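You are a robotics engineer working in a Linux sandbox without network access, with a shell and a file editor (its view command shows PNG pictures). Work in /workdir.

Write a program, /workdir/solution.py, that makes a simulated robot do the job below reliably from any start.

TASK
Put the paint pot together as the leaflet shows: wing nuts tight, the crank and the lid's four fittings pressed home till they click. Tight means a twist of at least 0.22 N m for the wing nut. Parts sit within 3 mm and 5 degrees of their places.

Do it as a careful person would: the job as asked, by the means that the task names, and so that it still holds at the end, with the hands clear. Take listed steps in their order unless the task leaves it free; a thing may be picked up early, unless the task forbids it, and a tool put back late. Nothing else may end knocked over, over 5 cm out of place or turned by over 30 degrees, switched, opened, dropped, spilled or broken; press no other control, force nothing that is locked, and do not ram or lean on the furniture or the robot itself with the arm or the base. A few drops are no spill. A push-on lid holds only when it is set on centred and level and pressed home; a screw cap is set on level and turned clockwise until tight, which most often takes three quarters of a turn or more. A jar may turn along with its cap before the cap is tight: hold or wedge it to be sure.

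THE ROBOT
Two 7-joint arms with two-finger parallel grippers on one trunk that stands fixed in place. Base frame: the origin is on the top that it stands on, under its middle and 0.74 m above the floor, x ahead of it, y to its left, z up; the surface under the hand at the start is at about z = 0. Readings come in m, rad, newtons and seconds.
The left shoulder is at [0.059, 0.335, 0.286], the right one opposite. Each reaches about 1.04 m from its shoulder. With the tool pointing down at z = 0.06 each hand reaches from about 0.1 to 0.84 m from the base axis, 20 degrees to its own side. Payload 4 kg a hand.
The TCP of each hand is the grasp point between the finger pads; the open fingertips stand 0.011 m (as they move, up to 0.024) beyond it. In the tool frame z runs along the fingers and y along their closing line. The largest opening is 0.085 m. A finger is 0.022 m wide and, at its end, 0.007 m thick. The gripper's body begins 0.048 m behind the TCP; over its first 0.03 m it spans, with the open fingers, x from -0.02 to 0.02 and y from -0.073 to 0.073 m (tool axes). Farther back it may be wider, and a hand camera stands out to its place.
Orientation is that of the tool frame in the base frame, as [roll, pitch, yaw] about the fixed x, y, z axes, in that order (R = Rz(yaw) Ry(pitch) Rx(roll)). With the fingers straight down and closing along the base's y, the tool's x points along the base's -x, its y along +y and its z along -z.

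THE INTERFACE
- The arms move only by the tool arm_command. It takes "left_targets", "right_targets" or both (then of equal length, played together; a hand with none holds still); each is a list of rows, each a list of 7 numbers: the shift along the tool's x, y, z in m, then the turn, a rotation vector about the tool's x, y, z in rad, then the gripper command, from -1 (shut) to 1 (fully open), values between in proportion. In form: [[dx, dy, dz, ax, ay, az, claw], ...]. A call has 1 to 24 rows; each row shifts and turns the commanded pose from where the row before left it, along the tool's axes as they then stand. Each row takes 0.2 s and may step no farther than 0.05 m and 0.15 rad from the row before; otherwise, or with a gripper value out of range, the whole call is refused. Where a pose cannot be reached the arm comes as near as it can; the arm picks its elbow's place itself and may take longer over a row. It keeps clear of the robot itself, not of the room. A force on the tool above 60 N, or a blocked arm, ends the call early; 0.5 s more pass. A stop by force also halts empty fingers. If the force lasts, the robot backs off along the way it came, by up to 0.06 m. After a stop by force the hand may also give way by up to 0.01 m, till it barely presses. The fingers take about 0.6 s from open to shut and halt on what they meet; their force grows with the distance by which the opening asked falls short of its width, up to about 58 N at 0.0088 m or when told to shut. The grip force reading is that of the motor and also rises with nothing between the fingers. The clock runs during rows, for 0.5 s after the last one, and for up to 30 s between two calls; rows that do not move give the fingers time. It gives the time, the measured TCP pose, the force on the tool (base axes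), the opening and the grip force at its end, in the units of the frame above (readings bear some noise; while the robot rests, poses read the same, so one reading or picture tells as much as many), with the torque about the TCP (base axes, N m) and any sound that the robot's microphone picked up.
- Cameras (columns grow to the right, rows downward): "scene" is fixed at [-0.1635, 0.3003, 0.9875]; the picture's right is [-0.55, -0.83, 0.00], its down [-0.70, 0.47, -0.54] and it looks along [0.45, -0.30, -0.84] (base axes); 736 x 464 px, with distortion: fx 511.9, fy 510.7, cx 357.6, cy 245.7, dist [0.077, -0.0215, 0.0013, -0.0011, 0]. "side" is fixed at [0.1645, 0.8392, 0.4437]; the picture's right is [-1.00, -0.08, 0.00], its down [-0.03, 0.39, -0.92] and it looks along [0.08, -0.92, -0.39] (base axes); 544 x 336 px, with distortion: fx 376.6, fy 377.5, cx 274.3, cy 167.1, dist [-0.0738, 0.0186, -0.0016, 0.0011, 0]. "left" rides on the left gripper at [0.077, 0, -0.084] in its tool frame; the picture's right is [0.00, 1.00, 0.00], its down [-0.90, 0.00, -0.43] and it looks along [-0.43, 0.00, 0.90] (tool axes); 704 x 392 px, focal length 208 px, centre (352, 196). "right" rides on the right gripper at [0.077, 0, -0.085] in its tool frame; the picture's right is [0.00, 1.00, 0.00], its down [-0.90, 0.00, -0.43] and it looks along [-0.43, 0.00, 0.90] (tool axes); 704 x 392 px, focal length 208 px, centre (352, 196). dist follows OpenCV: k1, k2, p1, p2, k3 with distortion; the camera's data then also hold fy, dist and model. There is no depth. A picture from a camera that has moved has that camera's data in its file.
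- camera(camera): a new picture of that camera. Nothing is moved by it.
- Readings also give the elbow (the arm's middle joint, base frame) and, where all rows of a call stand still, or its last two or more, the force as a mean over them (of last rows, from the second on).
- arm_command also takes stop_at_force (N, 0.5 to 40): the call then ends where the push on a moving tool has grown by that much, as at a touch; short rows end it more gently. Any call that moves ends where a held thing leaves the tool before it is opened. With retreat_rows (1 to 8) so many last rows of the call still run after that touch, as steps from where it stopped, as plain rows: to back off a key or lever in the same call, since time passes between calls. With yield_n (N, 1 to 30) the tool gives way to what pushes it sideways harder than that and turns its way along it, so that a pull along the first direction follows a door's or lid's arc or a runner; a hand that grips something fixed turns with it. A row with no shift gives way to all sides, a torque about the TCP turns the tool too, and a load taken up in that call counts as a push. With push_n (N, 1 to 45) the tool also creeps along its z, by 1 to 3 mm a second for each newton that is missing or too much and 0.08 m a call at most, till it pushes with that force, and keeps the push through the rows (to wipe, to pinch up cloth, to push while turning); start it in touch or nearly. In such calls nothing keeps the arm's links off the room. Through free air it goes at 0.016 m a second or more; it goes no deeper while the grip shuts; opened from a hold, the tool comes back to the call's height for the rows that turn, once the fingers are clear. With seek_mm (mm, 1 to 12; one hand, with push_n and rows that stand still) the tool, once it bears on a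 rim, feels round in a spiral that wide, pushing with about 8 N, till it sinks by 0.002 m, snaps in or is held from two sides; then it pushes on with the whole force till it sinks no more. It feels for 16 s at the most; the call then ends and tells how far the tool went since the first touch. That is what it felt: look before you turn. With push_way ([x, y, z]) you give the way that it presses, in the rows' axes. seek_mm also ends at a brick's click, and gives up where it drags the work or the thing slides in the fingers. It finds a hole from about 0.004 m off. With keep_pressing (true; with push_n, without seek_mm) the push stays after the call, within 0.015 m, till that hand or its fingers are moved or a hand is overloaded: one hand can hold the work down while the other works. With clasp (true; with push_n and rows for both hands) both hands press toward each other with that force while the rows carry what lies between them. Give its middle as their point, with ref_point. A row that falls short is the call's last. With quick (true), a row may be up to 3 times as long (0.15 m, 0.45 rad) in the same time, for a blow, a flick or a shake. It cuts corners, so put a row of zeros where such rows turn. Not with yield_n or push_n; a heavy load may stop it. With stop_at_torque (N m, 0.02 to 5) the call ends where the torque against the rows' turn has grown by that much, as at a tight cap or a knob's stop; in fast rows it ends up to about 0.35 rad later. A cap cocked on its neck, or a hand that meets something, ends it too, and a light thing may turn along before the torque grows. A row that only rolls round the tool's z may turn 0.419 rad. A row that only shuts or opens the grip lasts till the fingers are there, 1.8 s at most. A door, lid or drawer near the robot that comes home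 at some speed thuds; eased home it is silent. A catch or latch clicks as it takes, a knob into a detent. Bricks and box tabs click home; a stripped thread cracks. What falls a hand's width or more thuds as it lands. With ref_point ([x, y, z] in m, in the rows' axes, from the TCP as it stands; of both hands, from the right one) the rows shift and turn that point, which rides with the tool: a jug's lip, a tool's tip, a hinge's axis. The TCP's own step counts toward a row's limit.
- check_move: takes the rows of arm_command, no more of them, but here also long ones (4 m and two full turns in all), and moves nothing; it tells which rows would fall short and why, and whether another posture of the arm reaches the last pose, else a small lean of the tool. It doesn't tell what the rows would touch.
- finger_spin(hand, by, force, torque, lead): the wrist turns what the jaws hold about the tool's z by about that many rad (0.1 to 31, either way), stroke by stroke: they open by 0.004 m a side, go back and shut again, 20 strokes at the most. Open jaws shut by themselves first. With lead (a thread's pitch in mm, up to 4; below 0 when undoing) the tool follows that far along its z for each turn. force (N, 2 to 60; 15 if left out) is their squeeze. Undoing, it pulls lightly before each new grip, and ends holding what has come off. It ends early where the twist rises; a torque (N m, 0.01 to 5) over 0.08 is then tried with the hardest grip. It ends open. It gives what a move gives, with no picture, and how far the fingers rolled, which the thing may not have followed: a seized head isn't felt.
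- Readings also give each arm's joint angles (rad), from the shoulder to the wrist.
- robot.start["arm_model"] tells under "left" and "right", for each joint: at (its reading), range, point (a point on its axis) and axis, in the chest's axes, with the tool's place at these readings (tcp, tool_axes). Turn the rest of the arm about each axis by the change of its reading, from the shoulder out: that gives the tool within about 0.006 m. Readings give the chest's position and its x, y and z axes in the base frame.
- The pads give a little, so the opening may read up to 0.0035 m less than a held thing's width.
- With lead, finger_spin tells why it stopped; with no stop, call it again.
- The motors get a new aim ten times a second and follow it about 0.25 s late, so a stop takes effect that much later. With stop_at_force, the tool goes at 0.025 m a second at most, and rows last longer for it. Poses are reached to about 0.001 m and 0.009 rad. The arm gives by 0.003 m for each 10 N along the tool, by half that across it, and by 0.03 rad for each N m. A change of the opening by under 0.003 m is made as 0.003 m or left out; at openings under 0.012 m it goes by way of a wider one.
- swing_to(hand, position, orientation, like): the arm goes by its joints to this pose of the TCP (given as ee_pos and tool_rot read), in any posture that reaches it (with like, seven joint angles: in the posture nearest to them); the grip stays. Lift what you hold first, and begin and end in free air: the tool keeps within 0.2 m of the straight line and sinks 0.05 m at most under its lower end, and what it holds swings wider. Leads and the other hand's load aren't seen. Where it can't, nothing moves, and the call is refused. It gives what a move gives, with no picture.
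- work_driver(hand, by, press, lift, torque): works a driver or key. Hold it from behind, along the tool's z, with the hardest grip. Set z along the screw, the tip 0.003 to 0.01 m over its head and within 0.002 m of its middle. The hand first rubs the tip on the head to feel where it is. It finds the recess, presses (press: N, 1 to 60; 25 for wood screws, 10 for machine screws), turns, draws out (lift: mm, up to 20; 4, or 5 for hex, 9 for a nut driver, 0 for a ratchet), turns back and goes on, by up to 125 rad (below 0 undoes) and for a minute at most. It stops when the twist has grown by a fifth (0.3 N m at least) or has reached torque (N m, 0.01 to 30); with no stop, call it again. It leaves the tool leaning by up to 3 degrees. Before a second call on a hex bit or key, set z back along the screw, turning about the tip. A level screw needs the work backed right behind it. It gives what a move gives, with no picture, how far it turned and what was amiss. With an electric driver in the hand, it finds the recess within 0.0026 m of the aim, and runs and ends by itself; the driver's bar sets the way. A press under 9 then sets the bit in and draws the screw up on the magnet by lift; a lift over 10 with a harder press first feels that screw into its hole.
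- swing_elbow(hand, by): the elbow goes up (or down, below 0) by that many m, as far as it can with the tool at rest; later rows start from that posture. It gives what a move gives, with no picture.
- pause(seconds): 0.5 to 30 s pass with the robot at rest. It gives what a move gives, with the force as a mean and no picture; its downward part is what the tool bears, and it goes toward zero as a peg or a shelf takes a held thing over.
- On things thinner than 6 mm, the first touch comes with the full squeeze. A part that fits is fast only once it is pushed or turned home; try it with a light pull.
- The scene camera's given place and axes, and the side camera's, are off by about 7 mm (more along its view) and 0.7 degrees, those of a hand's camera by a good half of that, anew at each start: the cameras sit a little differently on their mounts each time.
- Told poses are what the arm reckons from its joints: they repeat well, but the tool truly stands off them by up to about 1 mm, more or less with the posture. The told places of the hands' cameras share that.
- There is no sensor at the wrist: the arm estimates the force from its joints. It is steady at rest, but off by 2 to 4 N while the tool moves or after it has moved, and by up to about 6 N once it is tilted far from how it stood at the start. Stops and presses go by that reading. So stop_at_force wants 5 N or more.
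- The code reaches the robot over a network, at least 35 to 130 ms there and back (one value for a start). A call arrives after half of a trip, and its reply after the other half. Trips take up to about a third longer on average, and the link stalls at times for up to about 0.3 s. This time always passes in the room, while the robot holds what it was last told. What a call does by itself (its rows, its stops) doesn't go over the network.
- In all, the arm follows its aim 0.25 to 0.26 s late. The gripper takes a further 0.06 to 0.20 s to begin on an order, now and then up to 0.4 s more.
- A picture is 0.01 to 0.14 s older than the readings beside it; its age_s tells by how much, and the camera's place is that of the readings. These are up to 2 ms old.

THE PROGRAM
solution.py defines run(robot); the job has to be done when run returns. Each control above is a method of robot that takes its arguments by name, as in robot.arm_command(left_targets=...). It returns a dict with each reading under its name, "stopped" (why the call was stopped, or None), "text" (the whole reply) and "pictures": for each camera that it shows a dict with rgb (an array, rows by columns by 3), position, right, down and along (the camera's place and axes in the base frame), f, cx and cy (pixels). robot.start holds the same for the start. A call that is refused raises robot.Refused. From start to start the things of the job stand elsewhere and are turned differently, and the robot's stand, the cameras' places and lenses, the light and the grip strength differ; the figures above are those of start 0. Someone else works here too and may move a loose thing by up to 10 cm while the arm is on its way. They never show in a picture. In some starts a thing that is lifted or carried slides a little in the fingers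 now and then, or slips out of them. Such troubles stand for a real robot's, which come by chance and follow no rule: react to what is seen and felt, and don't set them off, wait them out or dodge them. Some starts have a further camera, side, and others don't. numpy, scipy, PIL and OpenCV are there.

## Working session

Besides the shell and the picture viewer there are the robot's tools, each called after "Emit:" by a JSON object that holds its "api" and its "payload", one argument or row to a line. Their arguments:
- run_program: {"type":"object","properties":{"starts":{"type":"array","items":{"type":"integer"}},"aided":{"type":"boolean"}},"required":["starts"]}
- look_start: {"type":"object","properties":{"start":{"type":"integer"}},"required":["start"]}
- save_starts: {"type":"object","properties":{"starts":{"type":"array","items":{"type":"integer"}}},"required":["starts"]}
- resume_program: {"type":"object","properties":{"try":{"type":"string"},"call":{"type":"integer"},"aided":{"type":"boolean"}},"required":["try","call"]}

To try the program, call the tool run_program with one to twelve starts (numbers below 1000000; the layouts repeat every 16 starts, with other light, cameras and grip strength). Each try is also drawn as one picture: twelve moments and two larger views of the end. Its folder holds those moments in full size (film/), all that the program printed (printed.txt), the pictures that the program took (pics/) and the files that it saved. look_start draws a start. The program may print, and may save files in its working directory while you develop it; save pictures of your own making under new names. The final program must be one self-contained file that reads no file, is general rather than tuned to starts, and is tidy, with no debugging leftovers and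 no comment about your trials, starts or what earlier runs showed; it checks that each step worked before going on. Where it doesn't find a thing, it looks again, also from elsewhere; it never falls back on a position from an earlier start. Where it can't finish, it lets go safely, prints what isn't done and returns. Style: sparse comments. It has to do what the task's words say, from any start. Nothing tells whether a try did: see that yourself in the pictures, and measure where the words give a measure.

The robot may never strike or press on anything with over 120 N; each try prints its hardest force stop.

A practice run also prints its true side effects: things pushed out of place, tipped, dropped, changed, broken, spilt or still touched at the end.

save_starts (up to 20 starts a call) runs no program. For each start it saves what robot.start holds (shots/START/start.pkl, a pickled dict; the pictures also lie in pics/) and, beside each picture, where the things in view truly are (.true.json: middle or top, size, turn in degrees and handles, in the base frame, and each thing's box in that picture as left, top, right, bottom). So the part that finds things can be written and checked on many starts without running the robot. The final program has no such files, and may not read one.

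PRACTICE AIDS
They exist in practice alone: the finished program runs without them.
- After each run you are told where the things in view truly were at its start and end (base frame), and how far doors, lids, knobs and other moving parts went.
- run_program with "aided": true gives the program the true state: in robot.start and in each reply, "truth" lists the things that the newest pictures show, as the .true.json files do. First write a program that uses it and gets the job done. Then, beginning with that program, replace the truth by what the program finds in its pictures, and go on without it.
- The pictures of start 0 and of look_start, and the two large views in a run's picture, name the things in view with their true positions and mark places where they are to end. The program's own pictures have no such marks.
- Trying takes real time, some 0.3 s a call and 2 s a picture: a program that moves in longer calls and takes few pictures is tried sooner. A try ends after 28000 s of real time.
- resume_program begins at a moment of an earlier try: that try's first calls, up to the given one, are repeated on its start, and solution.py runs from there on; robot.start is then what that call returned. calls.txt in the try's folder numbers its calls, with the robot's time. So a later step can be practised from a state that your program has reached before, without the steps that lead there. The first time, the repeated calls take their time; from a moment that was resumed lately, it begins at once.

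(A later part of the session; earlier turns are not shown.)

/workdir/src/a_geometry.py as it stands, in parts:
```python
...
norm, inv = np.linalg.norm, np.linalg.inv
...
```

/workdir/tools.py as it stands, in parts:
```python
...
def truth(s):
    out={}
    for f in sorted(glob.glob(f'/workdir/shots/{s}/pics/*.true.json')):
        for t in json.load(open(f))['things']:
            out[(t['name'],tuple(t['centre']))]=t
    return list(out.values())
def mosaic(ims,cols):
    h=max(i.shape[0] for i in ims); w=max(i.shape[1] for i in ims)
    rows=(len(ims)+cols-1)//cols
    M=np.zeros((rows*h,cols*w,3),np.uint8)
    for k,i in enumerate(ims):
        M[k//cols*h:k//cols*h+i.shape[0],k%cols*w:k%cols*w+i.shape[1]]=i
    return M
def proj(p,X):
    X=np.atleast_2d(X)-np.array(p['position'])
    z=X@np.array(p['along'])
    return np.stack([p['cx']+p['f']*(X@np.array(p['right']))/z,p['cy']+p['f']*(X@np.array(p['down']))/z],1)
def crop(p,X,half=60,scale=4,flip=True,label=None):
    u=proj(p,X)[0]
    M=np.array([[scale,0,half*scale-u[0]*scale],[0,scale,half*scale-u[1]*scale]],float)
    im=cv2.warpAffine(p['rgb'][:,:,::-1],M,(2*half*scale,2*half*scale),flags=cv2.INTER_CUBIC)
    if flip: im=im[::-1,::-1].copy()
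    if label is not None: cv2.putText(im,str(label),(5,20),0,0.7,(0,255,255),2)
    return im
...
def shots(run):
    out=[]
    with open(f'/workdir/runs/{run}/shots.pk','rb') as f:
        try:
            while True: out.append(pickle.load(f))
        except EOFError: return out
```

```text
  go right [-0.09  0.03  0.    1.75 -0.    1.36 -1.67] got [-0.01  0.03 -0.09  1.75  0.    1.36 -1.67] t 109.5 cpu 0.1
pressure gauge [(-93, 18), (-136, 49)] 115.4
relief valve [(-90, 35), (-16, 49)] 120.4
stirrer crank [(-137, 49), (-46, 49)] 129.5
wing nut [(-76, 49), (-136, 53)] 135.3
nylon washer [(-137, 49), (-16, 53)] 142.1
air coupler [(-96, 30), (134, 53)] 150.2
  go left [ 0.09  0.03 -0.    1.75  0.    1.36  1.67] got [-0.08  0.03  0.18  1.76 -0.    1.36  1.68] t 156.8 cpu 0.2
paint pot [(120, 15), (70, 42)] 161.6
wing nut [(-85, 25), (13, 49)] 186.4
wing nut [(90, 35), (-150, 35)] 203.4
paint stirrer [(-174, 30), (100, 43)] 215.0
pot liner [(96, 30), (120, 55)] 219.7
lid gasket [(105, 53), (-30, 55)] 226.5
pickup tube [(-30, 35), (44, 53)] 231.1
cpu 6.543342582

start 19: the program ran to its end; ended at 180 s after 83 calls; force stops 0; side effects: none; picture: runs/022_start19/film.png
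truly, at the start (base frame, m): pot liner middle [0.351, -0.322, 0.061], turned -5.0 degrees; paint stirrer middle [0.161, -0.118, 0.089], turned 73.0 degrees; lid gasket middle [0.25, -0.475, 0.025], turned -90.0 degrees; pot lid middle [0.38, 0.085, 0.04], turned -90.0 degrees; nylon washer middle [0.195, 0.005, 0.023], turned -90.0 degrees; nylon washer middle [0.195, 0.06, 0.023], turned -90.0 degrees; nylon washer middle [0.195, 0.115, 0.023], turned -90.0 degrees; wing nut middle [0.133, -0.227, 0.007], turned -121.0 degrees; wing nut middle [0.295, 0.316, 0.02], turned -19.0 degrees; wing nut middle [0.11, -0.039, 0.008], turned -29.0 degrees; pressure gauge middle [0.195, 0.246, 0.032], turned -66.0 degrees; relief valve middle [0.266, 0.024, 0.02], turned -114.0 degrees; air coupler middle [0.41, 0.298, 0.021], turned -168.0 degrees; pickup tube middle [0.405, -0.485, 0.072], turned -90.0 degrees; stirrer crank middle [0.449, 0.21, 0.021], turned -149.0 degrees; paint pot middle [0.32, -0.145, 0.078], turned -90.0 degrees
truly, at the end (base frame, m): pot liner middle [0.283, -0.317, 0.061], turned -5.0 degrees; paint stirrer middle [0.161, -0.118, 0.089], turned 73.0 degrees; lid gasket middle [0.25, -0.475, 0.025], turned -90.0 degrees; pot lid middle [0.38, 0.085, 0.04], turned -90.0 degrees; nylon washer middle [0.195, 0.005, 0.023], turned -90.0 degrees; nylon washer middle [0.195, 0.06, 0.023], turned -90.0 degrees; nylon washer middle [0.195, 0.115, 0.023], turned -90.0 degrees; wing nut middle [0.133, -0.227, 0.007], turned -121.0 degrees; wing nut middle [0.293, 0.317, 0.02], turned -19.0 degrees; wing nut middle [0.11, -0.039, 0.008], turned -29.0 degrees; pressure gauge middle [0.195, 0.246, 0.032], turned -66.0 degrees; relief valve middle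 [0.264, 0.025, 0.02], turned 171.0 degrees; air coupler middle [0.406, 0.304, 0.021], turned 126.0 degrees; pickup tube middle [0.405, -0.485, 0.072], turned -90.0 degrees; stirrer crank middle [0.449, 0.21, 0.021], turned -149.0 degrees; paint pot middle [0.32, -0.145, 0.078], turned -90.0 degrees
  go left [-0.32 -0.31  0.    2.38  0.19  1.14 -1.98] got [-0.27 -0.31 -0.03  2.38  0.18  1.14 -1.95] t 13.8 cpu 0.0
  go right [ 0.98  0.6   0.    1.28 -0.1   1.42  2.57] got [ 1.    0.6  -0.04  1.27 -0.08  1.42  2.56] t 29.0 cpu 0.0
  go right [ 1.93  0.26 -0.96  1.95  0.11  1.19  2.49] got [ 1.96  0.22 -1.    1.98  0.09  1.2   2.49] t 32.4 cpu 0.0
  go right [ 0.51  0.18 -0.    1.94 -0.18  1.12  2.16] got [ 0.54  0.18 -0.04  1.94 -0.17  1.12  2.15] t 36.9 cpu 0.0
  go right [ 0.19 -0.33 -0.    2.39 -0.2   1.13  1.85] got [ 0.15 -0.33  0.02  2.39 -0.19  1.12  1.82] t 39.0 cpu 0.0
  go left [-0.56  0.2   0.    1.91  0.17  1.14 -2.21] got [-0.56  0.2   0.01  1.91  0.17  1.13 -2.2 ] t 41.3 cpu 0.0
  go left [-1.85  0.28  0.86  1.9  -0.12  1.21 -2.51] got [-1.83  0.25  0.83  1.92 -0.09  1.21 -2.54] t 45.4 cpu 0.0
survey cpu 0.29176668799999994
  go right [-0.09  0.03  0.    1.75 -0.    1.36 -1.67] got [ 0.03  0.03 -0.13  1.76  0.    1.35 -1.67] t 56.2 cpu 0.0
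left [(30, 15), (120, 15), (-147, 35), (-74, 54)] 74.6
  go left [ 0.09  0.03 -0.    1.75  0.    1.36  1.67] got [-0.02  0.03  0.12  1.75  0.    1.36  1.67] t 79.9 cpu 0.0
right [(120, 15), (-150, 15), (-50, 42), (46, 49)] 104.4
  go right [-0.09  0.03  0.    1.75 -0.    1.36 -1.67] got [-0.06  0.03 -0.04  1.75  0.    1.36 -1.67] t 109.0 cpu 0.0
wing nut [(-125, 25), (-47, 49)] 115.0
air coupler [(-67, 30), (-165, 53)] 120.5
pressure gauge [(-136, 49), (-70, 42)] 126.8
stirrer crank [(-90, 15), (-76, 49)] 133.4
nylon washer [(-106, 49), (-165, 53)] 140.9
relief valve [(-125, 34), (-45, 53)] 146.4
  go left [ 0.09  0.03 -0.    1.75  0.    1.36  1.67] got [ 0.05  0.04  0.05  1.75 -0.    1.36  1.67] t 151.5 cpu 0.0
FAIL wing nut no view
FAIL wing nut no view
wing nut [] 151.5
paint stirrer [(123, 18), (165, 53)] 157.3
paint pot [(120, 55), (5, 34)] 163.6
FAIL wing nut no view
FAIL wing nut no view
wing nut [] 163.6
pot liner [(-34, 34), (-136, 54)] 168.7
lid gasket [(-127, 30), (-46, 53)] 175.3
pickup tube [(-35, 34), (-150, 55)] 179.9
cpu 4.719491692999999

start 21: the program ran to its end; ended at 194 s after 95 calls; force stops 0; side effects: none; picture: runs/022_start21/film.png
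truly, at the start (base frame, m): pot liner middle [0.405, -0.345, 0.061], turned -90.0 degrees; paint stirrer middle [0.226, -0.348, 0.089], turned -151.0 degrees; lid gasket middle [0.25, -0.475, 0.025], turned -90.0 degrees; pot lid middle [0.38, 0.085, 0.04], turned -90.0 degrees; nylon washer middle [0.195, 0.005, 0.023], turned -90.0 degrees; nylon washer middle [0.195, 0.06, 0.023], turned -90.0 degrees; nylon washer middle [0.195, 0.115, 0.023], turned -90.0 degrees; wing nut middle [0.2, 0.155, 0.02], turned -178.0 degrees; wing nut middle [0.226, 0.316, 0.02], turned -74.0 degrees; wing nut middle [0.183, -0.137, 0.02], turned 171.0 degrees; pressure gauge middle [0.168, 0.24, 0.032], turned 75.0 degrees; relief valve middle [0.339, 0.324, 0.02], turned -159.0 degrees; air coupler middle [0.268, 0.267, 0.021], turned 79.0 degrees; pickup tube middle [0.405, -0.485, 0.072], turned -90.0 degrees; stirrer crank middle [0.409, 0.318, 0.021], turned -46.0 degrees; paint pot middle [0.32, -0.145, 0.078], turned -90.0 degrees
truly, at the end (base frame, m): pot liner middle [0.405, -0.345, 0.061], turned -90.0 degrees; paint stirrer middle [0.226, -0.348, 0.089], turned -151.0 degrees; lid gasket middle [0.25, -0.475, 0.025], turned -90.0 degrees; pot lid middle [0.38, 0.085, 0.04], turned -90.0 degrees; nylon washer middle [0.195, 0.005, 0.023], turned -90.0 degrees; nylon washer middle [0.195, 0.06, 0.023], turned -90.0 degrees; nylon washer middle [0.195, 0.115, 0.023], turned -90.0 degrees; wing nut middle [0.2, 0.155, 0.02], turned -178.0 degrees; wing nut middle [0.226, 0.316, 0.02], turned -74.0 degrees; wing nut middle [0.183, -0.137, 0.02], turned 171.0 degrees; pressure gauge middle [0.168, 0.24, 0.032], turned 75.0 degrees; relief valve middle [0.339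, 0.324, 0.02], turned -159.0 degrees; air coupler middle [0.268, 0.267, 0.021], turned 79.0 degrees; pickup tube middle [0.405, -0.485, 0.072], turned -90.0 degrees; stirrer crank middle [0.409, 0.318, 0.021], turned -46.0 degrees; paint pot middle [0.32, -0.145, 0.078], turned -90.0 degrees
  go left [-0.32 -0.31  0.    2.38  0.19  1.14 -1.98] got [-0.26 -0.31 -0.04  2.38  0.18  1.13 -1.95] t 13.4 cpu 0.0
  go right [ 0.98  0.6   0.    1.28 -0.1   1.42  2.57] got [ 0.99  0.6  -0.03  1.28 -0.09  1.42  2.56] t 28.9 cpu 0.0
  go right [ 1.93  0.26 -0.96  1.95  0.11  1.19  2.49] got [ 1.97  0.22 -1.    1.98  0.09  1.19  2.5 ] t 32.3 cpu 0.0
  go right [ 0.51  0.18 -0.    1.94 -0.18  1.12  2.16] got [ 0.52  0.18 -0.02  1.94 -0.17  1.12  2.15] t 36.9 cpu 0.0
  go right [ 0.19 -0.33 -0.    2.39 -0.2   1.13  1.85] got [ 0.15 -0.33  0.01  2.38 -0.19  1.12  1.82] t 39.0 cpu 0.0
  go left [-0.56  0.2   0.    1.91  0.17  1.14 -2.21] got [-0.55  0.2   0.    1.91  0.17  1.14 -2.2 ] t 41.2 cpu 0.0
  go left [-1.85  0.28  0.86  1.9  -0.12  1.21 -2.51] got [-1.82  0.25  0.81  1.92 -0.09  1.21 -2.55] t 45.3 cpu 0.0
survey cpu 0.29393576899999996
  go right [-0.09  0.03  0.    1.75 -0.    1.36 -1.67] got [ 0.02  0.03 -0.12  1.75  0.    1.36 -1.68] t 56.2 cpu 0.0
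left [(30, 15), (120, 15), (-147, 35), (-75, 53)] 74.6
  go left [ 0.09  0.03 -0.    1.75  0.    1.36  1.67] got [-0.04  0.03  0.14  1.76 -0.    1.36  1.68] t 79.9 cpu 0.0
right [(120, 15), (-150, 15), (-50, 42), (46, 49)] 104.5
  go right [-0.09  0.03  0.    1.75 -0.    1.36 -1.67] got [-0.07  0.04 -0.04  1.75  0.    1.36 -1.67] t 109.1 cpu 0.0
relief valve [(-96, 30), (-46, 49)] 113.9
stirrer crank [(-67, 30), (164, 49)] 119.9
wing nut [(-137, 49), (-46, 49)] 126.5
air coupler [(-76, 49), (-135, 53)] 131.5
pressure gauge [(-136, 49), (164, 49)] 137.0
wing nut [(-166, 49), (-46, 54)] 142.8
nylon washer [(-106, 53), (-166, 53)] 147.0
  go left [ 0.09  0.03 -0.    1.75  0.    1.36  1.67] got [-0.01  0.03  0.11  1.75 -0.    1.36  1.67] t 151.3 cpu 0.0
wing nut [(14, 53), (-6, 30)] 164.5
paint pot [(-30, 15), (20, 42)] 168.7
pot liner [(-90, 15), (-46, 49)] 176.1
paint stirrer [(-76, 49), (-166, 49)] 181.2
lid gasket [(-126, 30), (-46, 49)] 187.3
pickup tube [(-36, 30), (-150, 55)] 193.9
cpu 4.612538725

start 23: the program ran to its end; ended at 196 s after 95 calls; force stops 0; side effects: none; picture: runs/022_start23/film.png
truly, at the start (base frame, m): pot liner middle [0.209, -0.2, 0.061], turned 2.0 degrees; paint stirrer middle [0.221, -0.075, 0.089], turned -134.0 degrees; lid gasket middle [0.3, -0.375, 0.025], turned -90.0 degrees; pot lid middle [0.43, 0.185, 0.04], turned -90.0 degrees; nylon washer middle [0.245, 0.105, 0.023], turned -90.0 degrees; nylon washer middle [0.245, 0.16, 0.023], turned -90.0 degrees; nylon washer middle [0.245, 0.215, 0.023], turned -90.0 degrees; wing nut middle [0.236, 0.369, 0.02], turned 88.0 degrees; wing nut middle [0.151, 0.036, 0.008], turned 50.0 degrees; wing nut middle [0.298, 0.145, 0.02], turned -77.0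 degrees; pressure gauge middle [0.431, 0.432, 0.032], turned 5.0 degrees; relief valve middle [0.158, 0.292, 0.008], turned 78.0 degrees; air coupler middle [0.302, 0.238, 0.021], turned -162.0 degrees; pickup tube middle [0.455, -0.385, 0.072], turned -90.0 degrees; stirrer crank middle [0.155, 0.227, 0.009], turned 142.0 degrees; paint pot middle [0.37, -0.045, 0.078], turned -90.0 degrees
truly, at the end (base frame, m): pot liner middle [0.209, -0.2, 0.061], turned 2.0 degrees; paint stirrer middle [0.221, -0.075, 0.089], turned -134.0 degrees; lid gasket middle [0.3, -0.375, 0.025], turned -90.0 degrees; pot lid middle [0.43, 0.185, 0.04], turned -90.0 degrees; nylon washer middle [0.245, 0.105, 0.023], turned -90.0 degrees; nylon washer middle [0.245, 0.16, 0.023], turned -90.0 degrees; nylon washer middle [0.245, 0.215, 0.023], turned -90.0 degrees; wing nut middle [0.236, 0.372, 0.02], turned 88.0 degrees; wing nut middle [0.151, 0.036, 0.008], turned 50.0 degrees; wing nut middle [0.298, 0.145, 0.02], turned -77.0 degrees; pressure gauge middle [0.372, 0.378, 0.032], turned -98.0 degrees; relief valve middle [0.158, 0.292, 0.008], turned 78.0 degrees; air coupler middle [0.298, 0.243, 0.021], turned 130.0 degrees; pickup tube middle [0.455, -0.385, 0.072], turned -90.0 degrees; stirrer crank middle [0.155, 0.227, 0.009], turned 142.0 degrees; paint pot middle [0.37, -0.045, 0.078], turned -90.0 degrees
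  go left [-0.32 -0.31  0.    2.38  0.19  1.14 -1.98] got [-0.28 -0.31 -0.02  2.38  0.18  1.14 -1.95] t 3.3 cpu 0.0
  go right [ 0.98  0.6   0.    1.28 -0.1   1.42  2.57] got [ 0.99  0.6  -0.03  1.27 -0.08  1.42  2.56] t 18.5 cpu 0.0
  go right [ 1.93  0.26 -0.96  1.95  0.11  1.19  2.49] got [ 1.98  0.23 -1.01  1.98  0.09  1.19  2.49] t 21.9 cpu 0.0
  go right [ 0.51  0.18 -0.    1.94 -0.18  1.12  2.16] got [ 0.52  0.18 -0.02  1.93 -0.18  1.13  2.15] t 26.6 cpu 0.0
  go right [ 0.19 -0.33 -0.    2.39 -0.2   1.13  1.85] got [ 0.15 -0.33  0.02  2.39 -0.19  1.12  1.82] t 28.7 cpu 0.0
  go left [-0.56  0.2   0.    1.91  0.17  1.14 -2.21] got [-0.56  0.2   0.01  1.91  0.17  1.14 -2.21] t 30.9 cpu 0.0
  go left [-1.85  0.28  0.86  1.9  -0.12  1.21 -2.51] got [-1.84  0.24  0.83  1.93 -0.09  1.2  -2.54] t 35.1 cpu 0.0
survey cpu 0.300550361
  go right [-0.09  0.03  0.    1.75 -0.    1.36 -1.67] got [ 0.04  0.03 -0.15  1.76  0.    1.36 -1.67] t 46.0 cpu 0.0
left [(60, 15), (150, 15), (-117, 35), (-45, 53)] 66.2
  go left [ 0.09  0.03 -0.    1.75  0.    1.36  1.67] got [ 0.03  0.03  0.07  1.75 -0.    1.35  1.67] t 71.9 cpu 0.0
right [(120, 15), (30, 15), (-90, 55), (31, 28)] 94.8
  go right [-0.09  0.03  0.    1.75 -0.    1.36 -1.67] got [ 0.    0.03 -0.1   1.75  0.    1.36 -1.67] t 107.3 cpu 0.2
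pressure gauge [(-90, 15), (-106, 49)] 112.9
wing nut [(-107, 49), (-16, 49)] 119.0
FAIL relief valve no view
FAIL relief valve no view
relief valve [] 119.0
air coupler [(-76, 49), (-135, 53)] 126.4
stirrer crank [(-166, 49), (-76, 49)] 134.3
nylon washer [(-106, 49), (-165, 53)] 141.2
wing nut [(-126, 30), (-46, 49)] 148.8
wing nut [(-156, 30), (-46, 53)] 162.4
  go left [ 0.09  0.03 -0.    1.75  0.    1.36  1.67] got [-0.04  0.03  0.15  1.76 -0.    1.35  1.67] t 168.9 cpu 0.1
paint pot [(120, 15), (70, 42)] 173.6
paint stirrer [(100, 42), (150, 35)] 179.5
pot liner [(135, 53), (76, 49)] 185.0
lid gasket [(66, 30), (166, 49)] 190.5
pickup tube [(90, 35), (36, 30)] 195.4
cpu 5.332819183

start 25: the program ran to its end; ended at 216 s after 104 calls; force stops 0; side effects: none; picture: runs/022_start25/film.png
truly, at the start (base frame, m): pot liner middle [0.376, -0.267, 0.061], turned -13.0 degrees; paint stirrer middle [0.037, -0.143, 0.017], turned 85.0 degrees; lid gasket middle [0.25, -0.425, 0.025], turned -90.0 degrees; pot lid middle [0.38, 0.135, 0.04], turned -90.0 degrees; nylon washer middle [0.195, 0.055, 0.023], turned -90.0 degrees; nylon washer middle [0.195, 0.11, 0.023], turned -90.0 degrees; nylon washer middle [0.195, 0.165, 0.023], turned -90.0 degrees; wing nut middle [0.144, 0.041, 0.011], turned 120.0 degrees; wing nut middle [0.238, 0.215, 0.02], turned -174.0 degrees; wing nut middle [0.1, 0.128, 0.008], turned 140.0 degrees; pressure gauge middle [0.188, 0.335, 0.032], turned 161.0 degrees; relief valve middle [0.259, 0.089, 0.02], turned 180.0 degrees; air coupler middle [0.181, 0.252, 0.021], turned -150.0 degrees; pickup tube middle [0.405, -0.435, 0.072], turned -90.0 degrees; stirrer crank middle [0.36, 0.394, 0.015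], turned -61.0 degrees; paint pot middle [0.32, -0.095, 0.078], turned -90.0 degrees
truly, at the end (base frame, m): pot liner middle [0.376, -0.267, 0.061], turned -13.0 degrees; paint stirrer middle [0.037, -0.143, 0.017], turned 85.0 degrees; lid gasket middle [0.25, -0.425, 0.025], turned -90.0 degrees; pot lid middle [0.38, 0.135, 0.04], turned -90.0 degrees; nylon washer middle [0.195, 0.055, 0.023], turned -90.0 degrees; nylon washer middle [0.195, 0.11, 0.023], turned -90.0 degrees; nylon washer middle [0.195, 0.165, 0.023], turned -90.0 degrees; wing nut middle [0.144, 0.041, 0.011], turned 120.0 degrees; wing nut middle [0.238, 0.215, 0.02], turned -174.0 degrees; wing nut middle [0.1, 0.128, 0.008], turned 140.0 degrees; pressure gauge middle [0.188, 0.335, 0.032], turned 161.0 degrees; relief valve middle [0.259, 0.089, 0.02], turned 180.0 degrees; air coupler middle [0.181, 0.252, 0.021], turned -150.0 degrees; pickup tube middle [0.405, -0.435, 0.072], turned -90.0 degrees; stirrer crank middle [0.36, 0.394, 0.015], turned -61.0 degrees; paint pot middle [0.32, -0.095, 0.078], turned -90.0 degrees
  go left [-0.32 -0.31  0.    2.38  0.19  1.14 -1.98] got [-0.28 -0.31 -0.02  2.38  0.18  1.13 -1.95] t 3.2 cpu 0.0
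  go right [ 0.98  0.6   0.    1.28 -0.1   1.42  2.57] got [ 1.    0.6  -0.04  1.28 -0.08  1.42  2.55] t 18.2 cpu 0.0
  go right [ 1.93  0.26 -0.96  1.95  0.11  1.19  2.49] got [ 1.98  0.22 -1.01  1.98  0.09  1.19  2.49] t 21.5 cpu 0.0
  go right [ 0.51  0.18 -0.    1.94 -0.18  1.12  2.16] got [ 0.52  0.18 -0.02  1.94 -0.18  1.12  2.15] t 26.1 cpu 0.0
  go right [ 0.19 -0.33 -0.    2.39 -0.2   1.13  1.85] got [ 0.15 -0.33  0.01  2.39 -0.19  1.12  1.82] t 28.2 cpu 0.0
  go left [-0.56  0.2   0.    1.91  0.17  1.14 -2.21] got [-0.56  0.2   0.    1.91  0.17  1.13 -2.2 ] t 30.4 cpu 0.0
  go left [-1.85  0.28  0.86  1.9  -0.12  1.21 -2.51] got [-1.83  0.25  0.82  1.92 -0.09  1.21 -2.54] t 34.5 cpu 0.0
survey cpu 0.266805473
  go right [-0.09  0.03  0.    1.75 -0.    1.36 -1.67] got [ 0.05  0.03 -0.16  1.76  0.    1.35 -1.67] t 45.4 cpu 0.0
left [(60, 15), (150, 15), (-44, 49), (-121, 28)] 66.4
  go left [ 0.09  0.03 -0.    1.75  0.    1.36  1.67] got [-0.08  0.03  0.18  1.76 -0.    1.35  1.67] t 75.4 cpu 0.1
right [(120, 15), (30, 15), (-90, 55), (0, 25)] 97.5
  go right [-0.09  0.03  0.    1.75 -0.    1.36 -1.67] got [-0.12  0.03  0.03  1.76 -0.    1.35 -1.67] t 111.6 cpu 0.1
stirrer crank [(-67, 30), (-167, 49)] 116.7
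pressure gauge [(-100, 42), (-166, 49)] 123.7
air coupler [(-136, 49), (-76, 49)] 129.2
wing nut [(-76, 53), (-166, 54)] 134.4
nylon washer [(-136, 49), (144, 30)] 141.2
wing nut [(150, 15), (-105, 53)] 153.7
relief valve [(-76, 54), (-120, 55)] 160.6
wing nut [(-106, 53), (30, 55)] 171.4
  go left [ 0.09  0.03 -0.    1.75  0.    1.36  1.67] got [ 0.02  0.03  0.08  1.75 -0.    1.36  1.68] t 178.7 cpu 0.0
paint pot [(120, 15), (70, 42)] 183.3
FAIL paint stirrer no free way for the right arm
paint stirrer [(160, 42)] 189.3
pot liner [(155, 34), (70, 42)] 199.7
lid gasket [(95, 25), (137, 49)] 209.7
pickup tube [(90, 35), (36, 30)] 216.3
cpu 6.6908386779999995

start 26: the program ran to its end; ended at 226 s after 103 calls; force stops 0; side effects: none; picture: runs/022_start26/film.png
truly, at the start (base frame, m): pot liner middle [0.434, -0.225, 0.061], turned -95.0 degrees; paint stirrer middle [0.23, -0.052, 0.089], turned -179.0 degrees; lid gasket middle [0.3, -0.375, 0.025], turned -90.0 degrees; pot lid middle [0.43, 0.185, 0.04], turned -90.0 degrees; nylon washer middle [0.245, 0.105, 0.023], turned -90.0 degrees; nylon washer middle [0.245, 0.16, 0.023], turned -90.0 degrees; nylon washer middle [0.244, 0.215, 0.023], turned -91.0 degrees; wing nut middle [0.205, 0.312, 0.019], turned -159.0 degrees; wing nut middle [0.257, 0.273, 0.02], turned 70.0 degrees; wing nut middle [0.222, 0.057, 0.02], turned 100.0 degrees; pressure gauge middle [0.152, 0.25, 0.02], turned -12.0 degrees; relief valve middle [0.167, 0.139, 0.008], turned 25.0 degrees; air coupler middle [0.274, 0.201, 0.021], turned -128.0 degrees; pickup tube middle [0.455, -0.385, 0.072], turned -90.0 degrees; stirrer crank middle [0.256, 0.39, 0.021], turned 14.0 degrees; paint pot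 middle [0.37, -0.045, 0.078], turned -90.0 degrees
truly, at the end (base frame, m): pot liner middle [0.434, -0.225, 0.061], turned -95.0 degrees; paint stirrer middle [0.23, -0.052, 0.089], turned -179.0 degrees; lid gasket middle [0.3, -0.375, 0.025], turned -90.0 degrees; pot lid middle [0.43, 0.185, 0.04], turned -90.0 degrees; nylon washer middle [0.245, 0.105, 0.023], turned -90.0 degrees; nylon washer middle [0.245, 0.16, 0.023], turned -90.0 degrees; nylon washer middle [0.244, 0.215, 0.023], turned -91.0 degrees; wing nut middle [0.205, 0.312, 0.019], turned -159.0 degrees; wing nut middle [0.257, 0.273, 0.02], turned 70.0 degrees; wing nut middle [0.222, 0.057, 0.02], turned 100.0 degrees; pressure gauge middle [0.152, 0.25, 0.02], turned -12.0 degrees; relief valve middle [0.167, 0.139, 0.008], turned 25.0 degrees; air coupler middle [0.274, 0.201, 0.021], turned -128.0 degrees; pickup tube middle [0.455, -0.385, 0.072], turned -90.0 degrees; stirrer crank middle [0.271, 0.348, 0.021], turned 13.0 degrees; paint pot middle [0.37, -0.045, 0.078], turned -90.0 degrees
  go left [-0.32 -0.31  0.    2.38  0.19  1.14 -1.98] got [-0.28 -0.31 -0.03  2.38  0.19  1.14 -1.96] t 13.3 cpu 0.0
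  go right [ 0.98  0.6   0.    1.28 -0.1   1.42  2.57] got [ 0.99  0.61 -0.02  1.27 -0.09  1.42  2.56] t 28.6 cpu 0.0
  go right [ 1.93  0.26 -0.96  1.95  0.11  1.19  2.49] got [ 1.97  0.23 -1.    1.98  0.09  1.2   2.5 ] t 32.1 cpu 0.0
  go right [ 0.51  0.18 -0.    1.94 -0.18  1.12  2.16] got [ 0.52  0.18 -0.01  1.94 -0.18  1.12  2.16] t 36.9 cpu 0.0
  go right [ 0.19 -0.33 -0.    2.39 -0.2   1.13  1.85] got [ 0.15 -0.33  0.01  2.39 -0.19  1.12  1.82] t 39.1 cpu 0.0
  go left [-0.56  0.2   0.    1.91  0.17  1.14 -2.21] got [-0.55  0.2   0.    1.91  0.17  1.13 -2.2 ] t 41.5 cpu 0.0
  go left [-1.85  0.28  0.86  1.9  -0.12  1.21 -2.51] got [-1.82  0.25  0.82  1.92 -0.09  1.21 -2.54] t 45.7 cpu 0.0
survey cpu 0.301925963
  go right [-0.09  0.03  0.    1.75 -0.    1.36 -1.67] got [ 0.03  0.03 -0.13  1.76  0.    1.35 -1.67] t 56.7 cpu 0.0
left [(60, 15), (150, 15), (-117, 35), (-45, 53)] 77.2
  go left [ 0.09  0.03 -0.    1.75  0.    1.36  1.67] got [ 0.02  0.04  0.08  1.75 -0.    1.36  1.68] t 83.0 cpu 0.0
right [(120, 15), (30, 15), (-90, 55), (31, 28)] 107.6
  go right [-0.09  0.03  0.    1.75 -0.    1.36 -1.67] got [ 0.    0.03 -0.1   1.75  0.    1.36 -1.67] t 120.3 cpu 0.2
stirrer crank [(-125, 25), (-40, 42)] 125.8
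wing nut [(-76, 49), (175, 25)] 136.4
wing nut [(-155, 25), (-77, 49)] 143.4
pressure gauge [(-107, 49), (164, 49)] 151.1
nylon washer [(-136, 49), (-15, 53)] 160.3
air coupler [(-76, 53), (164, 49)] 166.6
relief valve [(173, 30), (-76, 53)] 176.4
wing nut [(-95, 34), (-120, 55)] 183.2
  go left [ 0.09  0.03 -0.    1.75  0.    1.36  1.67] got [-0.06  0.03  0.16  1.75 -0.    1.36  1.67] t 189.4 cpu 0.1
paint pot [(120, 15), (70, 42)] 194.6
paint stirrer [(95, 25), (150, 55)] 201.8
pot liner [(25, 34), (-90, 55)] 209.3
lid gasket [(-96, 30), (-40, 42)] 217.6
pickup tube [(-60, 15), (-16, 49)] 225.4
cpu 5.370677822

start 27: the program ran to its end; ended at 218 s after 102 calls; force stops 0; side effects: none; picture: runs/022_start27/film.png
truly, at the start (base frame, m): pot liner middle [0.466, -0.36, 0.061], turned -54.0 degrees; paint stirrer middle [0.247, -0.327, 0.089], turned -155.0 degrees; lid gasket middle [0.3, -0.475, 0.025], turned -90.0 degrees; pot lid middle [0.43, 0.085, 0.04], turned -90.0 degrees; nylon washer middle [0.245, 0.005, 0.023], turned -90.0 degrees; nylon washer middle [0.245, 0.06, 0.023], turned -90.0 degrees; nylon washer middle [0.245, 0.115, 0.023], turned -90.0 degrees; wing nut middle [0.224, -0.12, 0.02], turned 26.0 degrees; wing nut middle [0.162, -0.195, 0.008], turned 157.0 degrees; wing nut middle [0.436, 0.326, 0.02], turned -88.0 degrees; pressure gauge middle [0.235, 0.181, 0.032], turned 100.0 degrees; relief valve middle [0.219, 0.228, 0.02], turned -125.0 degrees; air coupler middle [0.289, 0.196, 0.021], turned 78.0 degrees; pickup tube middle [0.455, -0.485, 0.072], turned -90.0 degrees; stirrer crank middle [0.301, 0.008, 0.021], turned -74.0 degrees; paint pot middle [0.37, -0.145, 0.078], turned -90.0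 degrees
truly, at the end (base frame, m): pot liner middle [0.466, -0.36, 0.061], turned -54.0 degrees; paint stirrer middle [0.247, -0.327, 0.089], turned -155.0 degrees; lid gasket middle [0.3, -0.475, 0.025], turned -90.0 degrees; pot lid middle [0.43, 0.085, 0.04], turned -90.0 degrees; nylon washer middle [0.245, 0.005, 0.023], turned -90.0 degrees; nylon washer middle [0.245, 0.06, 0.023], turned -90.0 degrees; nylon washer middle [0.245, 0.115, 0.023], turned -90.0 degrees; wing nut middle [0.224, -0.12, 0.02], turned 26.0 degrees; wing nut middle [0.162, -0.195, 0.008], turned 157.0 degrees; wing nut middle [0.436, 0.326, 0.02], turned -88.0 degrees; pressure gauge middle [0.235, 0.181, 0.032], turned 100.0 degrees; relief valve middle [0.219, 0.228, 0.02], turned -125.0 degrees; air coupler middle [0.289, 0.196, 0.021], turned 78.0 degrees; pickup tube middle [0.455, -0.485, 0.072], turned -90.0 degrees; stirrer crank middle [0.301, 0.008, 0.021], turned -74.0 degrees; paint pot middle [0.37, -0.145, 0.078], turned -90.0 degrees
  go left [-0.32 -0.31  0.    2.38  0.19  1.14 -1.98] got [-0.26 -0.31 -0.03  2.38  0.18  1.14 -1.94] t 13.5 cpu 0.0
  go right [ 0.98  0.6   0.    1.28 -0.1   1.42  2.57] got [ 1.    0.6  -0.04  1.28 -0.08  1.41  2.55] t 28.7 cpu 0.0
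  go right [ 1.93  0.26 -0.96  1.95  0.11  1.19  2.49] got [ 1.97  0.23 -1.    1.98  0.09  1.19  2.49] t 32.1 cpu 0.0
  go right [ 0.51  0.18 -0.    1.94 -0.18  1.12  2.16] got [ 0.53  0.18 -0.03  1.94 -0.18  1.12  2.15] t 36.7 cpu 0.0
  go right [ 0.19 -0.33 -0.    2.39 -0.2   1.13  1.85] got [ 0.15 -0.33  0.02  2.39 -0.19  1.12  1.82] t 38.9 cpu 0.0
  go left [-0.56  0.2   0.    1.91  0.17  1.14 -2.21] got [-0.56  0.2   0.    1.91  0.17  1.14 -2.2 ] t 41.1 cpu 0.0
  go left [-1.85  0.28  0.86  1.9  -0.12  1.21 -2.51] got [-1.83  0.24  0.82  1.92 -0.09  1.2  -2.54] t 45.3 cpu 0.0
survey cpu 0.29061292899999996
  go right [-0.09  0.03  0.    1.75 -0.    1.36 -1.67] got [ 0.02  0.03 -0.12  1.75  0.    1.36 -1.67] t 56.2 cpu 0.0
left [(30, 15), (120, 15), (-140, 43), (-44, 49)] 74.9
  go left [ 0.09  0.03 -0.    1.75  0.    1.36  1.67] got [-0.01  0.03  0.12  1.75 -0.    1.36  1.68] t 82.1 cpu 0.0
right [(90, 15), (180, 15), (-74, 49), (46, 49)] 105.5
  go right [-0.09  0.03  0.    1.75 -0.    1.36 -1.67] got [-0.1   0.03  0.01  1.75 -0.    1.36 -1.67] t 110.3 cpu 0.0
wing nut [(-90, 15), (-77, 49)] 116.8
relief valve [(-136, 49), (-46, 49)] 125.2
air coupler [(-126, 30), (-46, 49)] 133.0
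pressure gauge [(-107, 49), (164, 49)] 138.2
nylon washer [(-156, 30), (-107, 49)] 144.1
stirrer crank [(-97, 30), (134, 54)] 152.8
  go left [ 0.09  0.03 -0.    1.75  0.    1.36  1.67] got [0.01 0.04 0.09 1.75 0.   1.36 1.67] t 157.5 cpu 0.2
wing nut [(165, 53), (14, 54)] 172.5
paint pot [(-6, 30), (-135, 53)] 179.1
wing nut [(-65, 25), (-17, 49)] 190.3
paint stirrer [(-40, 42), (-126, 30)] 196.1
pot liner [(-90, 15), (-63, 35)] 200.7
lid gasket [(-123, 18), (173, 30)] 209.5
pickup tube [(175, 34), (-40, 42)] 218.0
cpu 5.91584198

start 28: the program ran to its end; ended at 193 s after 93 calls; force stops 0; side effects: none; picture: runs/022_start28/film.png
truly, at the start (base frame, m): pot liner middle [0.459, -0.279, 0.061], turned 146.0 degrees; paint stirrer middle [0.17, -0.225, 0.077], turned 84.0 degrees; lid gasket middle [0.3, -0.375, 0.025], turned -90.0 degrees; pot lid middle [0.43, 0.185, 0.04], turned -90.0 degrees; nylon washer middle [0.245, 0.105, 0.023], turned -90.0 degrees; nylon washer middle [0.245, 0.16, 0.023], turned -90.0 degrees; nylon washer middle [0.245, 0.215, 0.023], turned -90.0 degrees; wing nut middle [0.17, 0.081, 0.008], turned 171.0 degrees; wing nut middle [0.182, 0.138, 0.008], turned -159.0 degrees; wing nut middle [0.182, 0.247, 0.008], turned -65.0 degrees; pressure gauge middle [0.479, 0.4, 0.032], turned -51.0 degrees; relief valve middle [0.311, 0.42, 0.02], turned -147.0 degrees; air coupler middle [0.275, 0.262, 0.021], turned -122.0 degrees; pickup tube middle [0.455, -0.385, 0.072], turned -90.0 degrees; stirrer crank middle [0.376, 0.389, 0.021], turned -22.0 degrees; paint pot middle [0.37, -0.045, 0.078], turned -90.0 degrees
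truly, at the end (base frame, m): pot liner middle [0.459, -0.279, 0.061], turned 146.0 degrees; paint stirrer middle [0.17, -0.225, 0.077], turned 84.0 degrees; lid gasket middle [0.3, -0.375, 0.025], turned -90.0 degrees; pot lid middle [0.43, 0.185, 0.04], turned -90.0 degrees; nylon washer middle [0.245, 0.105, 0.023], turned -90.0 degrees; nylon washer middle [0.245, 0.16, 0.023], turned -90.0 degrees; nylon washer middle [0.245, 0.215, 0.023], turned -90.0 degrees; wing nut middle [0.17, 0.081, 0.008], turned 171.0 degrees; wing nut middle [0.182, 0.138, 0.008], turned -159.0 degrees; wing nut middle [0.182, 0.247, 0.008], turned -65.0 degrees; pressure gauge middle [0.479, 0.4, 0.032], turned -51.0 degrees; relief valve middle [0.311, 0.42, 0.02], turned -147.0 degrees; air coupler middle [0.275, 0.262, 0.021], turned -122.0 degrees; pickup tube middle [0.455, -0.385, 0.072], turned -90.0 degrees; stirrer crank middle [0.376, 0.389, 0.021], turned -22.0 degrees; paint pot middle [0.37, -0.045, 0.078], turned -90.0 degrees
  go left [-0.32 -0.31  0.    2.38  0.19  1.14 -1.98] got [-0.28 -0.32 -0.03  2.38  0.18  1.13 -1.96] t 3.8 cpu 0.0
  go right [ 0.98  0.6   0.    1.28 -0.1   1.42  2.57] got [ 0.98  0.6  -0.01  1.27 -0.09  1.42  2.56] t 18.8 cpu 0.0
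  go right [ 1.93  0.26 -0.96  1.95  0.11  1.19  2.49] got [ 1.98  0.22 -1.01  1.98  0.09  1.19  2.49] t 22.2 cpu 0.0
  go right [ 0.51  0.18 -0.    1.94 -0.18  1.12  2.16] got [ 0.52  0.18 -0.02  1.94 -0.17  1.12  2.15] t 26.8 cpu 0.0
  go right [ 0.19 -0.33 -0.    2.39 -0.2   1.13  1.85] got [ 0.15 -0.33  0.01  2.39 -0.19  1.12  1.82] t 29.0 cpu 0.0
  go left [-0.56  0.2   0.    1.91  0.17  1.14 -2.21] got [-0.54  0.2  -0.01  1.91  0.17  1.14 -2.2 ] t 31.3 cpu 0.0
  go left [-1.85  0.28  0.86  1.9  -0.12  1.21 -2.51] got [-1.82  0.25  0.81  1.92 -0.09  1.21 -2.55] t 35.4 cpu 0.0
survey cpu 0.308490701
  go right [-0.09  0.03  0.    1.75 -0.    1.36 -1.67] got [ 0.05  0.03 -0.16  1.75  0.01  1.36 -1.68] t 46.4 cpu 0.1
left [(60, 15), (150, 15), (-117, 35), (-45, 53)] 66.6
  go left [ 0.09  0.03 -0.    1.75  0.    1.36  1.67] got [ 0.01  0.03  0.09  1.75 -0.    1.36  1.67] t 72.3 cpu 0.0
right [(120, 15), (30, 15), (-90, 55), (31, 28)] 94.9
  go right [-0.09  0.03  0.    1.75 -0.    1.36 -1.67] got [ 0.    0.03 -0.11  1.76  0.01  1.35 -1.68] t 107.3 cpu 0.1
relief valve [(-96, 30), (-16, 49)] 112.8
pressure gauge [(-35, 25), (-136, 53)] 118.5
stirrer crank [(-95, 34), (-16, 49)] 123.5
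air coupler [(-106, 49), (164, 49)] 131.7
wing nut [(-106, 53), (76, 53)] 141.8
nylon washer [(45, 54), (-45, 53)] 146.2
wing nut [(-14, 53), (76, 53)] 151.1
wing nut [(46, 53), (-136, 53)] 161.2
  go left [ 0.09  0.03 -0.    1.75  0.    1.36  1.67] got [ 0.02  0.04  0.08  1.75 -0.01  1.36  1.68] t 166.4 cpu 0.0
paint pot [(120, 15), (70, 43)] 171.3
paint stirrer [(107, 49), (-164, 49)] 177.0
pot liner [(55, 34), (-14, 54)] 183.9
lid gasket [(-30, 55), (60, 55)] 188.5
pickup tube [(25, 34), (-26, 34)] 192.6
cpu 4.860897013

start 30: the program crashed; ended at 0 s after 0 calls; force stops 0; side effects: none; picture: runs/022_start30/film.png
truly, at the start (base frame, m): pot liner middle [0.415, -0.315, 0.061], turned 109.0 degrees; paint stirrer middle [0.287, -0.277, 0.089], turned -172.0 degrees; lid gasket middle [0.25, -0.425, 0.025], turned -90.0 degrees; pot lid middle [0.38, 0.135, 0.04], turned -90.0 degrees; nylon washer middle [0.195, 0.055, 0.023], turned -90.0 degrees; nylon washer middle [0.195, 0.11, 0.023], turned -90.0 degrees; nylon washer middle [0.195, 0.165, 0.023], turned -90.0 degrees; wing nut middle [0.101, -0.051, 0.008], turned 104.0 degrees; wing nut middle [0.166, 0.345, 0.02], turned -56.0 degrees; wing nut middle [0.198, -0.077, 0.02], turned -79.0 degrees; pressure gauge middle [0.425, 0.404, 0.014], turned 9.0 degrees; relief valve middle [0.184, 0.289, 0.02], turned -107.0 degrees; air coupler middle [0.413, 0.325, 0.021], turned -114.0 degrees; pickup tube middle [0.405, -0.435, 0.072], turned -90.0 degrees; stirrer crank middle [0.358, 0.333, 0.021], turned -152.0 degrees; leaflet middle [0.602, -0.095, 0.145], turned -90.0 degrees
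truly, at the end (base frame, m): pot liner middle [0.415, -0.315, 0.061], turned 109.0 degrees; paint stirrer middle [0.287, -0.277, 0.089], turned -172.0 degrees; lid gasket middle [0.25, -0.425, 0.025], turned -90.0 degrees; pot lid middle [0.38, 0.135, 0.04], turned -90.0 degrees; nylon washer middle [0.195, 0.055, 0.023], turned -90.0 degrees; nylon washer middle [0.195, 0.11, 0.023], turned -90.0 degrees; nylon washer middle [0.195, 0.165, 0.023], turned -90.0 degrees; wing nut middle [0.101, -0.051, 0.008], turned 104.0 degrees; wing nut middle [0.166, 0.345, 0.02], turned -56.0 degrees; wing nut middle [0.198, -0.077, 0.02], turned -79.0 degrees; pressure gauge middle [0.425, 0.404, 0.014], turned 9.0 degrees; relief valve middle [0.184, 0.289, 0.02], turned -107.0 degrees; air coupler middle [0.413, 0.325, 0.021], turned -114.0 degrees; pickup tube middle [0.405, -0.435, 0.072], turned -90.0 degrees; stirrer crank middle [0.358, 0.333, 0.021], turned -152.0 degrees; leaflet middle [0.602, -0.095, 0.145], turned -90.0 degrees
Traceback (most recent call last):
  File "solution.py", line 762, in run
    P=np.array([t['centre'] for t in tr.values() if t['name']=='paint pot'][0])*[1,1,0]; c.bench.pose=shift(P); c.parts['pot'].pose=shift(P+UP*0.012)
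               ~~~~~~~~~~~~~~~~~~~~~~~~~~~~~~~~~~~~~~~~~~~~~~~~~~~~~~~~~~~~^^^
IndexError: list index out of range

start 31: the program ran to its end; ended at 205 s after 94 calls; force stops 0; side effects: none; picture: runs/022_start31/film.png
truly, at the start (base frame, m): pot liner middle [0.42, -0.31, 0.061], turned 85.0 degrees; paint stirrer middle [0.223, -0.274, 0.089], turned 106.0 degrees; lid gasket middle [0.3, -0.475, 0.025], turned -90.0 degrees; pot lid middle [0.43, 0.085, 0.04], turned -90.0 degrees; nylon washer middle [0.245, 0.005, 0.023], turned -90.0 degrees; nylon washer middle [0.245, 0.06, 0.023], turned -90.0 degrees; nylon washer middle [0.245, 0.115, 0.023], turned -90.0 degrees; wing nut middle [0.257, -0.041, 0.02], turned -79.0 degrees; wing nut middle [0.184, 0.12, 0.009], turned 117.0 degrees; wing nut middle [0.414, 0.3, 0.02], turned -97.0 degrees; pressure gauge middle [0.125, 0.179, 0.02], turned 106.0 degrees; relief valve middle [0.283, 0.048, 0.02], turned 143.0 degrees; air coupler middle [0.471, 0.289, 0.021], turned -165.0 degrees; pickup tube middle [0.455, -0.485, 0.072], turned -90.0 degrees; stirrer crank middle [0.18, 0.036, 0.011], turned -48.0 degrees; paint pot middle [0.37, -0.145, 0.078], turned -90.0 degrees
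truly, at the end (base frame, m): pot liner middle [0.42, -0.31, 0.061], turned 85.0 degrees; paint stirrer middle [0.223, -0.274, 0.089], turned 106.0 degrees; lid gasket middle [0.3, -0.475, 0.025], turned -90.0 degrees; pot lid middle [0.43, 0.085, 0.04], turned -90.0 degrees; nylon washer middle [0.245, 0.005, 0.023], turned -90.0 degrees; nylon washer middle [0.245, 0.06, 0.023], turned -90.0 degrees; nylon washer middle [0.245, 0.115, 0.023], turned -90.0 degrees; wing nut middle [0.257, -0.041, 0.02], turned -79.0 degrees; wing nut middle [0.184, 0.12, 0.009], turned 117.0 degrees; wing nut middle [0.414, 0.3, 0.02], turned -97.0 degrees; pressure gauge middle [0.125, 0.179, 0.02], turned 106.0 degrees; relief valve middle [0.283, 0.048, 0.02], turned 143.0 degrees; air coupler middle [0.471, 0.289, 0.021], turned -165.0 degrees; pickup tube middle [0.455, -0.485, 0.072], turned -90.0 degrees; stirrer crank middle [0.18, 0.036, 0.011], turned -48.0 degrees; paint pot middle [0.37, -0.145, 0.078], turned -90.0 degrees
  go left [-0.32 -0.31  0.    2.38  0.19  1.14 -1.98] got [-0.25 -0.31 -0.04  2.37  0.18  1.14 -1.94] t 14.1 cpu 0.0
  go right [ 0.98  0.6   0.    1.28 -0.1   1.42  2.57] got [ 1.    0.6  -0.03  1.28 -0.09  1.41  2.56] t 29.4 cpu 0.0
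  go right [ 1.93  0.26 -0.96  1.95  0.11  1.19  2.49] got [ 1.97  0.23 -1.01  1.98  0.1   1.2   2.49] t 32.9 cpu 0.0
  go right [ 0.51  0.18 -0.    1.94 -0.18  1.12  2.16] got [ 0.51  0.18 -0.    1.94 -0.18  1.12  2.16] t 37.6 cpu 0.0
  go right [ 0.19 -0.33 -0.    2.39 -0.2   1.13  1.85] got [ 0.15 -0.33  0.02  2.39 -0.19  1.12  1.83] t 40.0 cpu 0.0
  go left [-0.56  0.2   0.    1.91  0.17  1.14 -2.21] got [-0.55  0.2  -0.    1.91  0.17  1.14 -2.21] t 42.3 cpu 0.0
  go left [-1.85  0.28  0.86  1.9  -0.12  1.21 -2.51] got [-1.83  0.25  0.82  1.92 -0.09  1.21 -2.54] t 46.5 cpu 0.0
survey cpu 0.275331767
  go right [-0.09  0.03  0.    1.75 -0.    1.36 -1.67] got [ 0.05  0.03 -0.15  1.75  0.    1.36 -1.67] t 57.6 cpu 0.0
left [(30, 15), (120, 15), (-140, 42), (-44, 49)] 76.3
  go left [ 0.09  0.03 -0.    1.75  0.    1.36  1.67] got [-0.    0.03  0.1   1.76 -0.    1.35  1.67] t 83.6 cpu 0.0
right [(90, 15), (-180, 15), (-74, 49), (46, 49)] 107.4
  go right [-0.09  0.03  0.    1.75 -0.    1.36 -1.67] got [-0.08  0.03 -0.02  1.75  0.    1.36 -1.67] t 112.2 cpu 0.0
wing nut [(-120, 15), (-136, 49)] 118.7
air coupler [(-97, 30), (-40, 42)] 123.5
pressure gauge [(149, 10), (145, 25)] 132.8
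wing nut [(115, 25), (-75, 53)] 143.5
nylon washer [(-76, 53), (-166, 54)] 147.8
relief valve [(-124, 34), (-16, 54)] 154.2
stirrer crank [(-76, 54), (-155, 34)] 160.4
  go left [ 0.09  0.03 -0.    1.75  0.    1.36  1.67] got [-0.03  0.03  0.13  1.76 -0.    1.36  1.67] t 164.5 cpu 0.0
wing nut [(-145, 25), (-114, 31)] 172.1
paint pot [(-175, 34), (70, 42)] 179.7
paint stirrer [(127, 30), (89, 28)] 186.1
pot liner [(90, 15), (136, 54)] 192.8
lid gasket [(136, 49), (6, 30)] 199.9
pickup tube [(30, 15), (60, 55)] 205.0
cpu 4.738494086
```

```bash
cd /workdir
cat > tmp/v2.py <<'EOF'
import sys; sys.path.insert(0,'/workdir')
from tools import *
rows=[]
for r in (16,17,18,19,21,23,25,26):
    S=shots(f'022_start{r}'); ims=[]
    for name in ('wing nut','relief valve','air coupler','stirrer crank','pressure gauge'):
        for s in [s for s in S if s['tag']==name][:2]:
            p=s['pic']; T=[t for t in s['truth'] if t['name']==name]
            if not T: continue
            t=min(T,key=lambda t:np.linalg.norm(proj(p,t['centre'])[0]-[352,140]))
            ims.append(crop(p,t['centre'],40,2,False))
    rows+= (ims+[np.zeros((160,160,3),np.uint8)]*10)[:10]
cv2.imwrite('tmp/a.png',mosaic(rows,10))
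EOF
python3 tmp/v2.py
```

```text
(no output)
```

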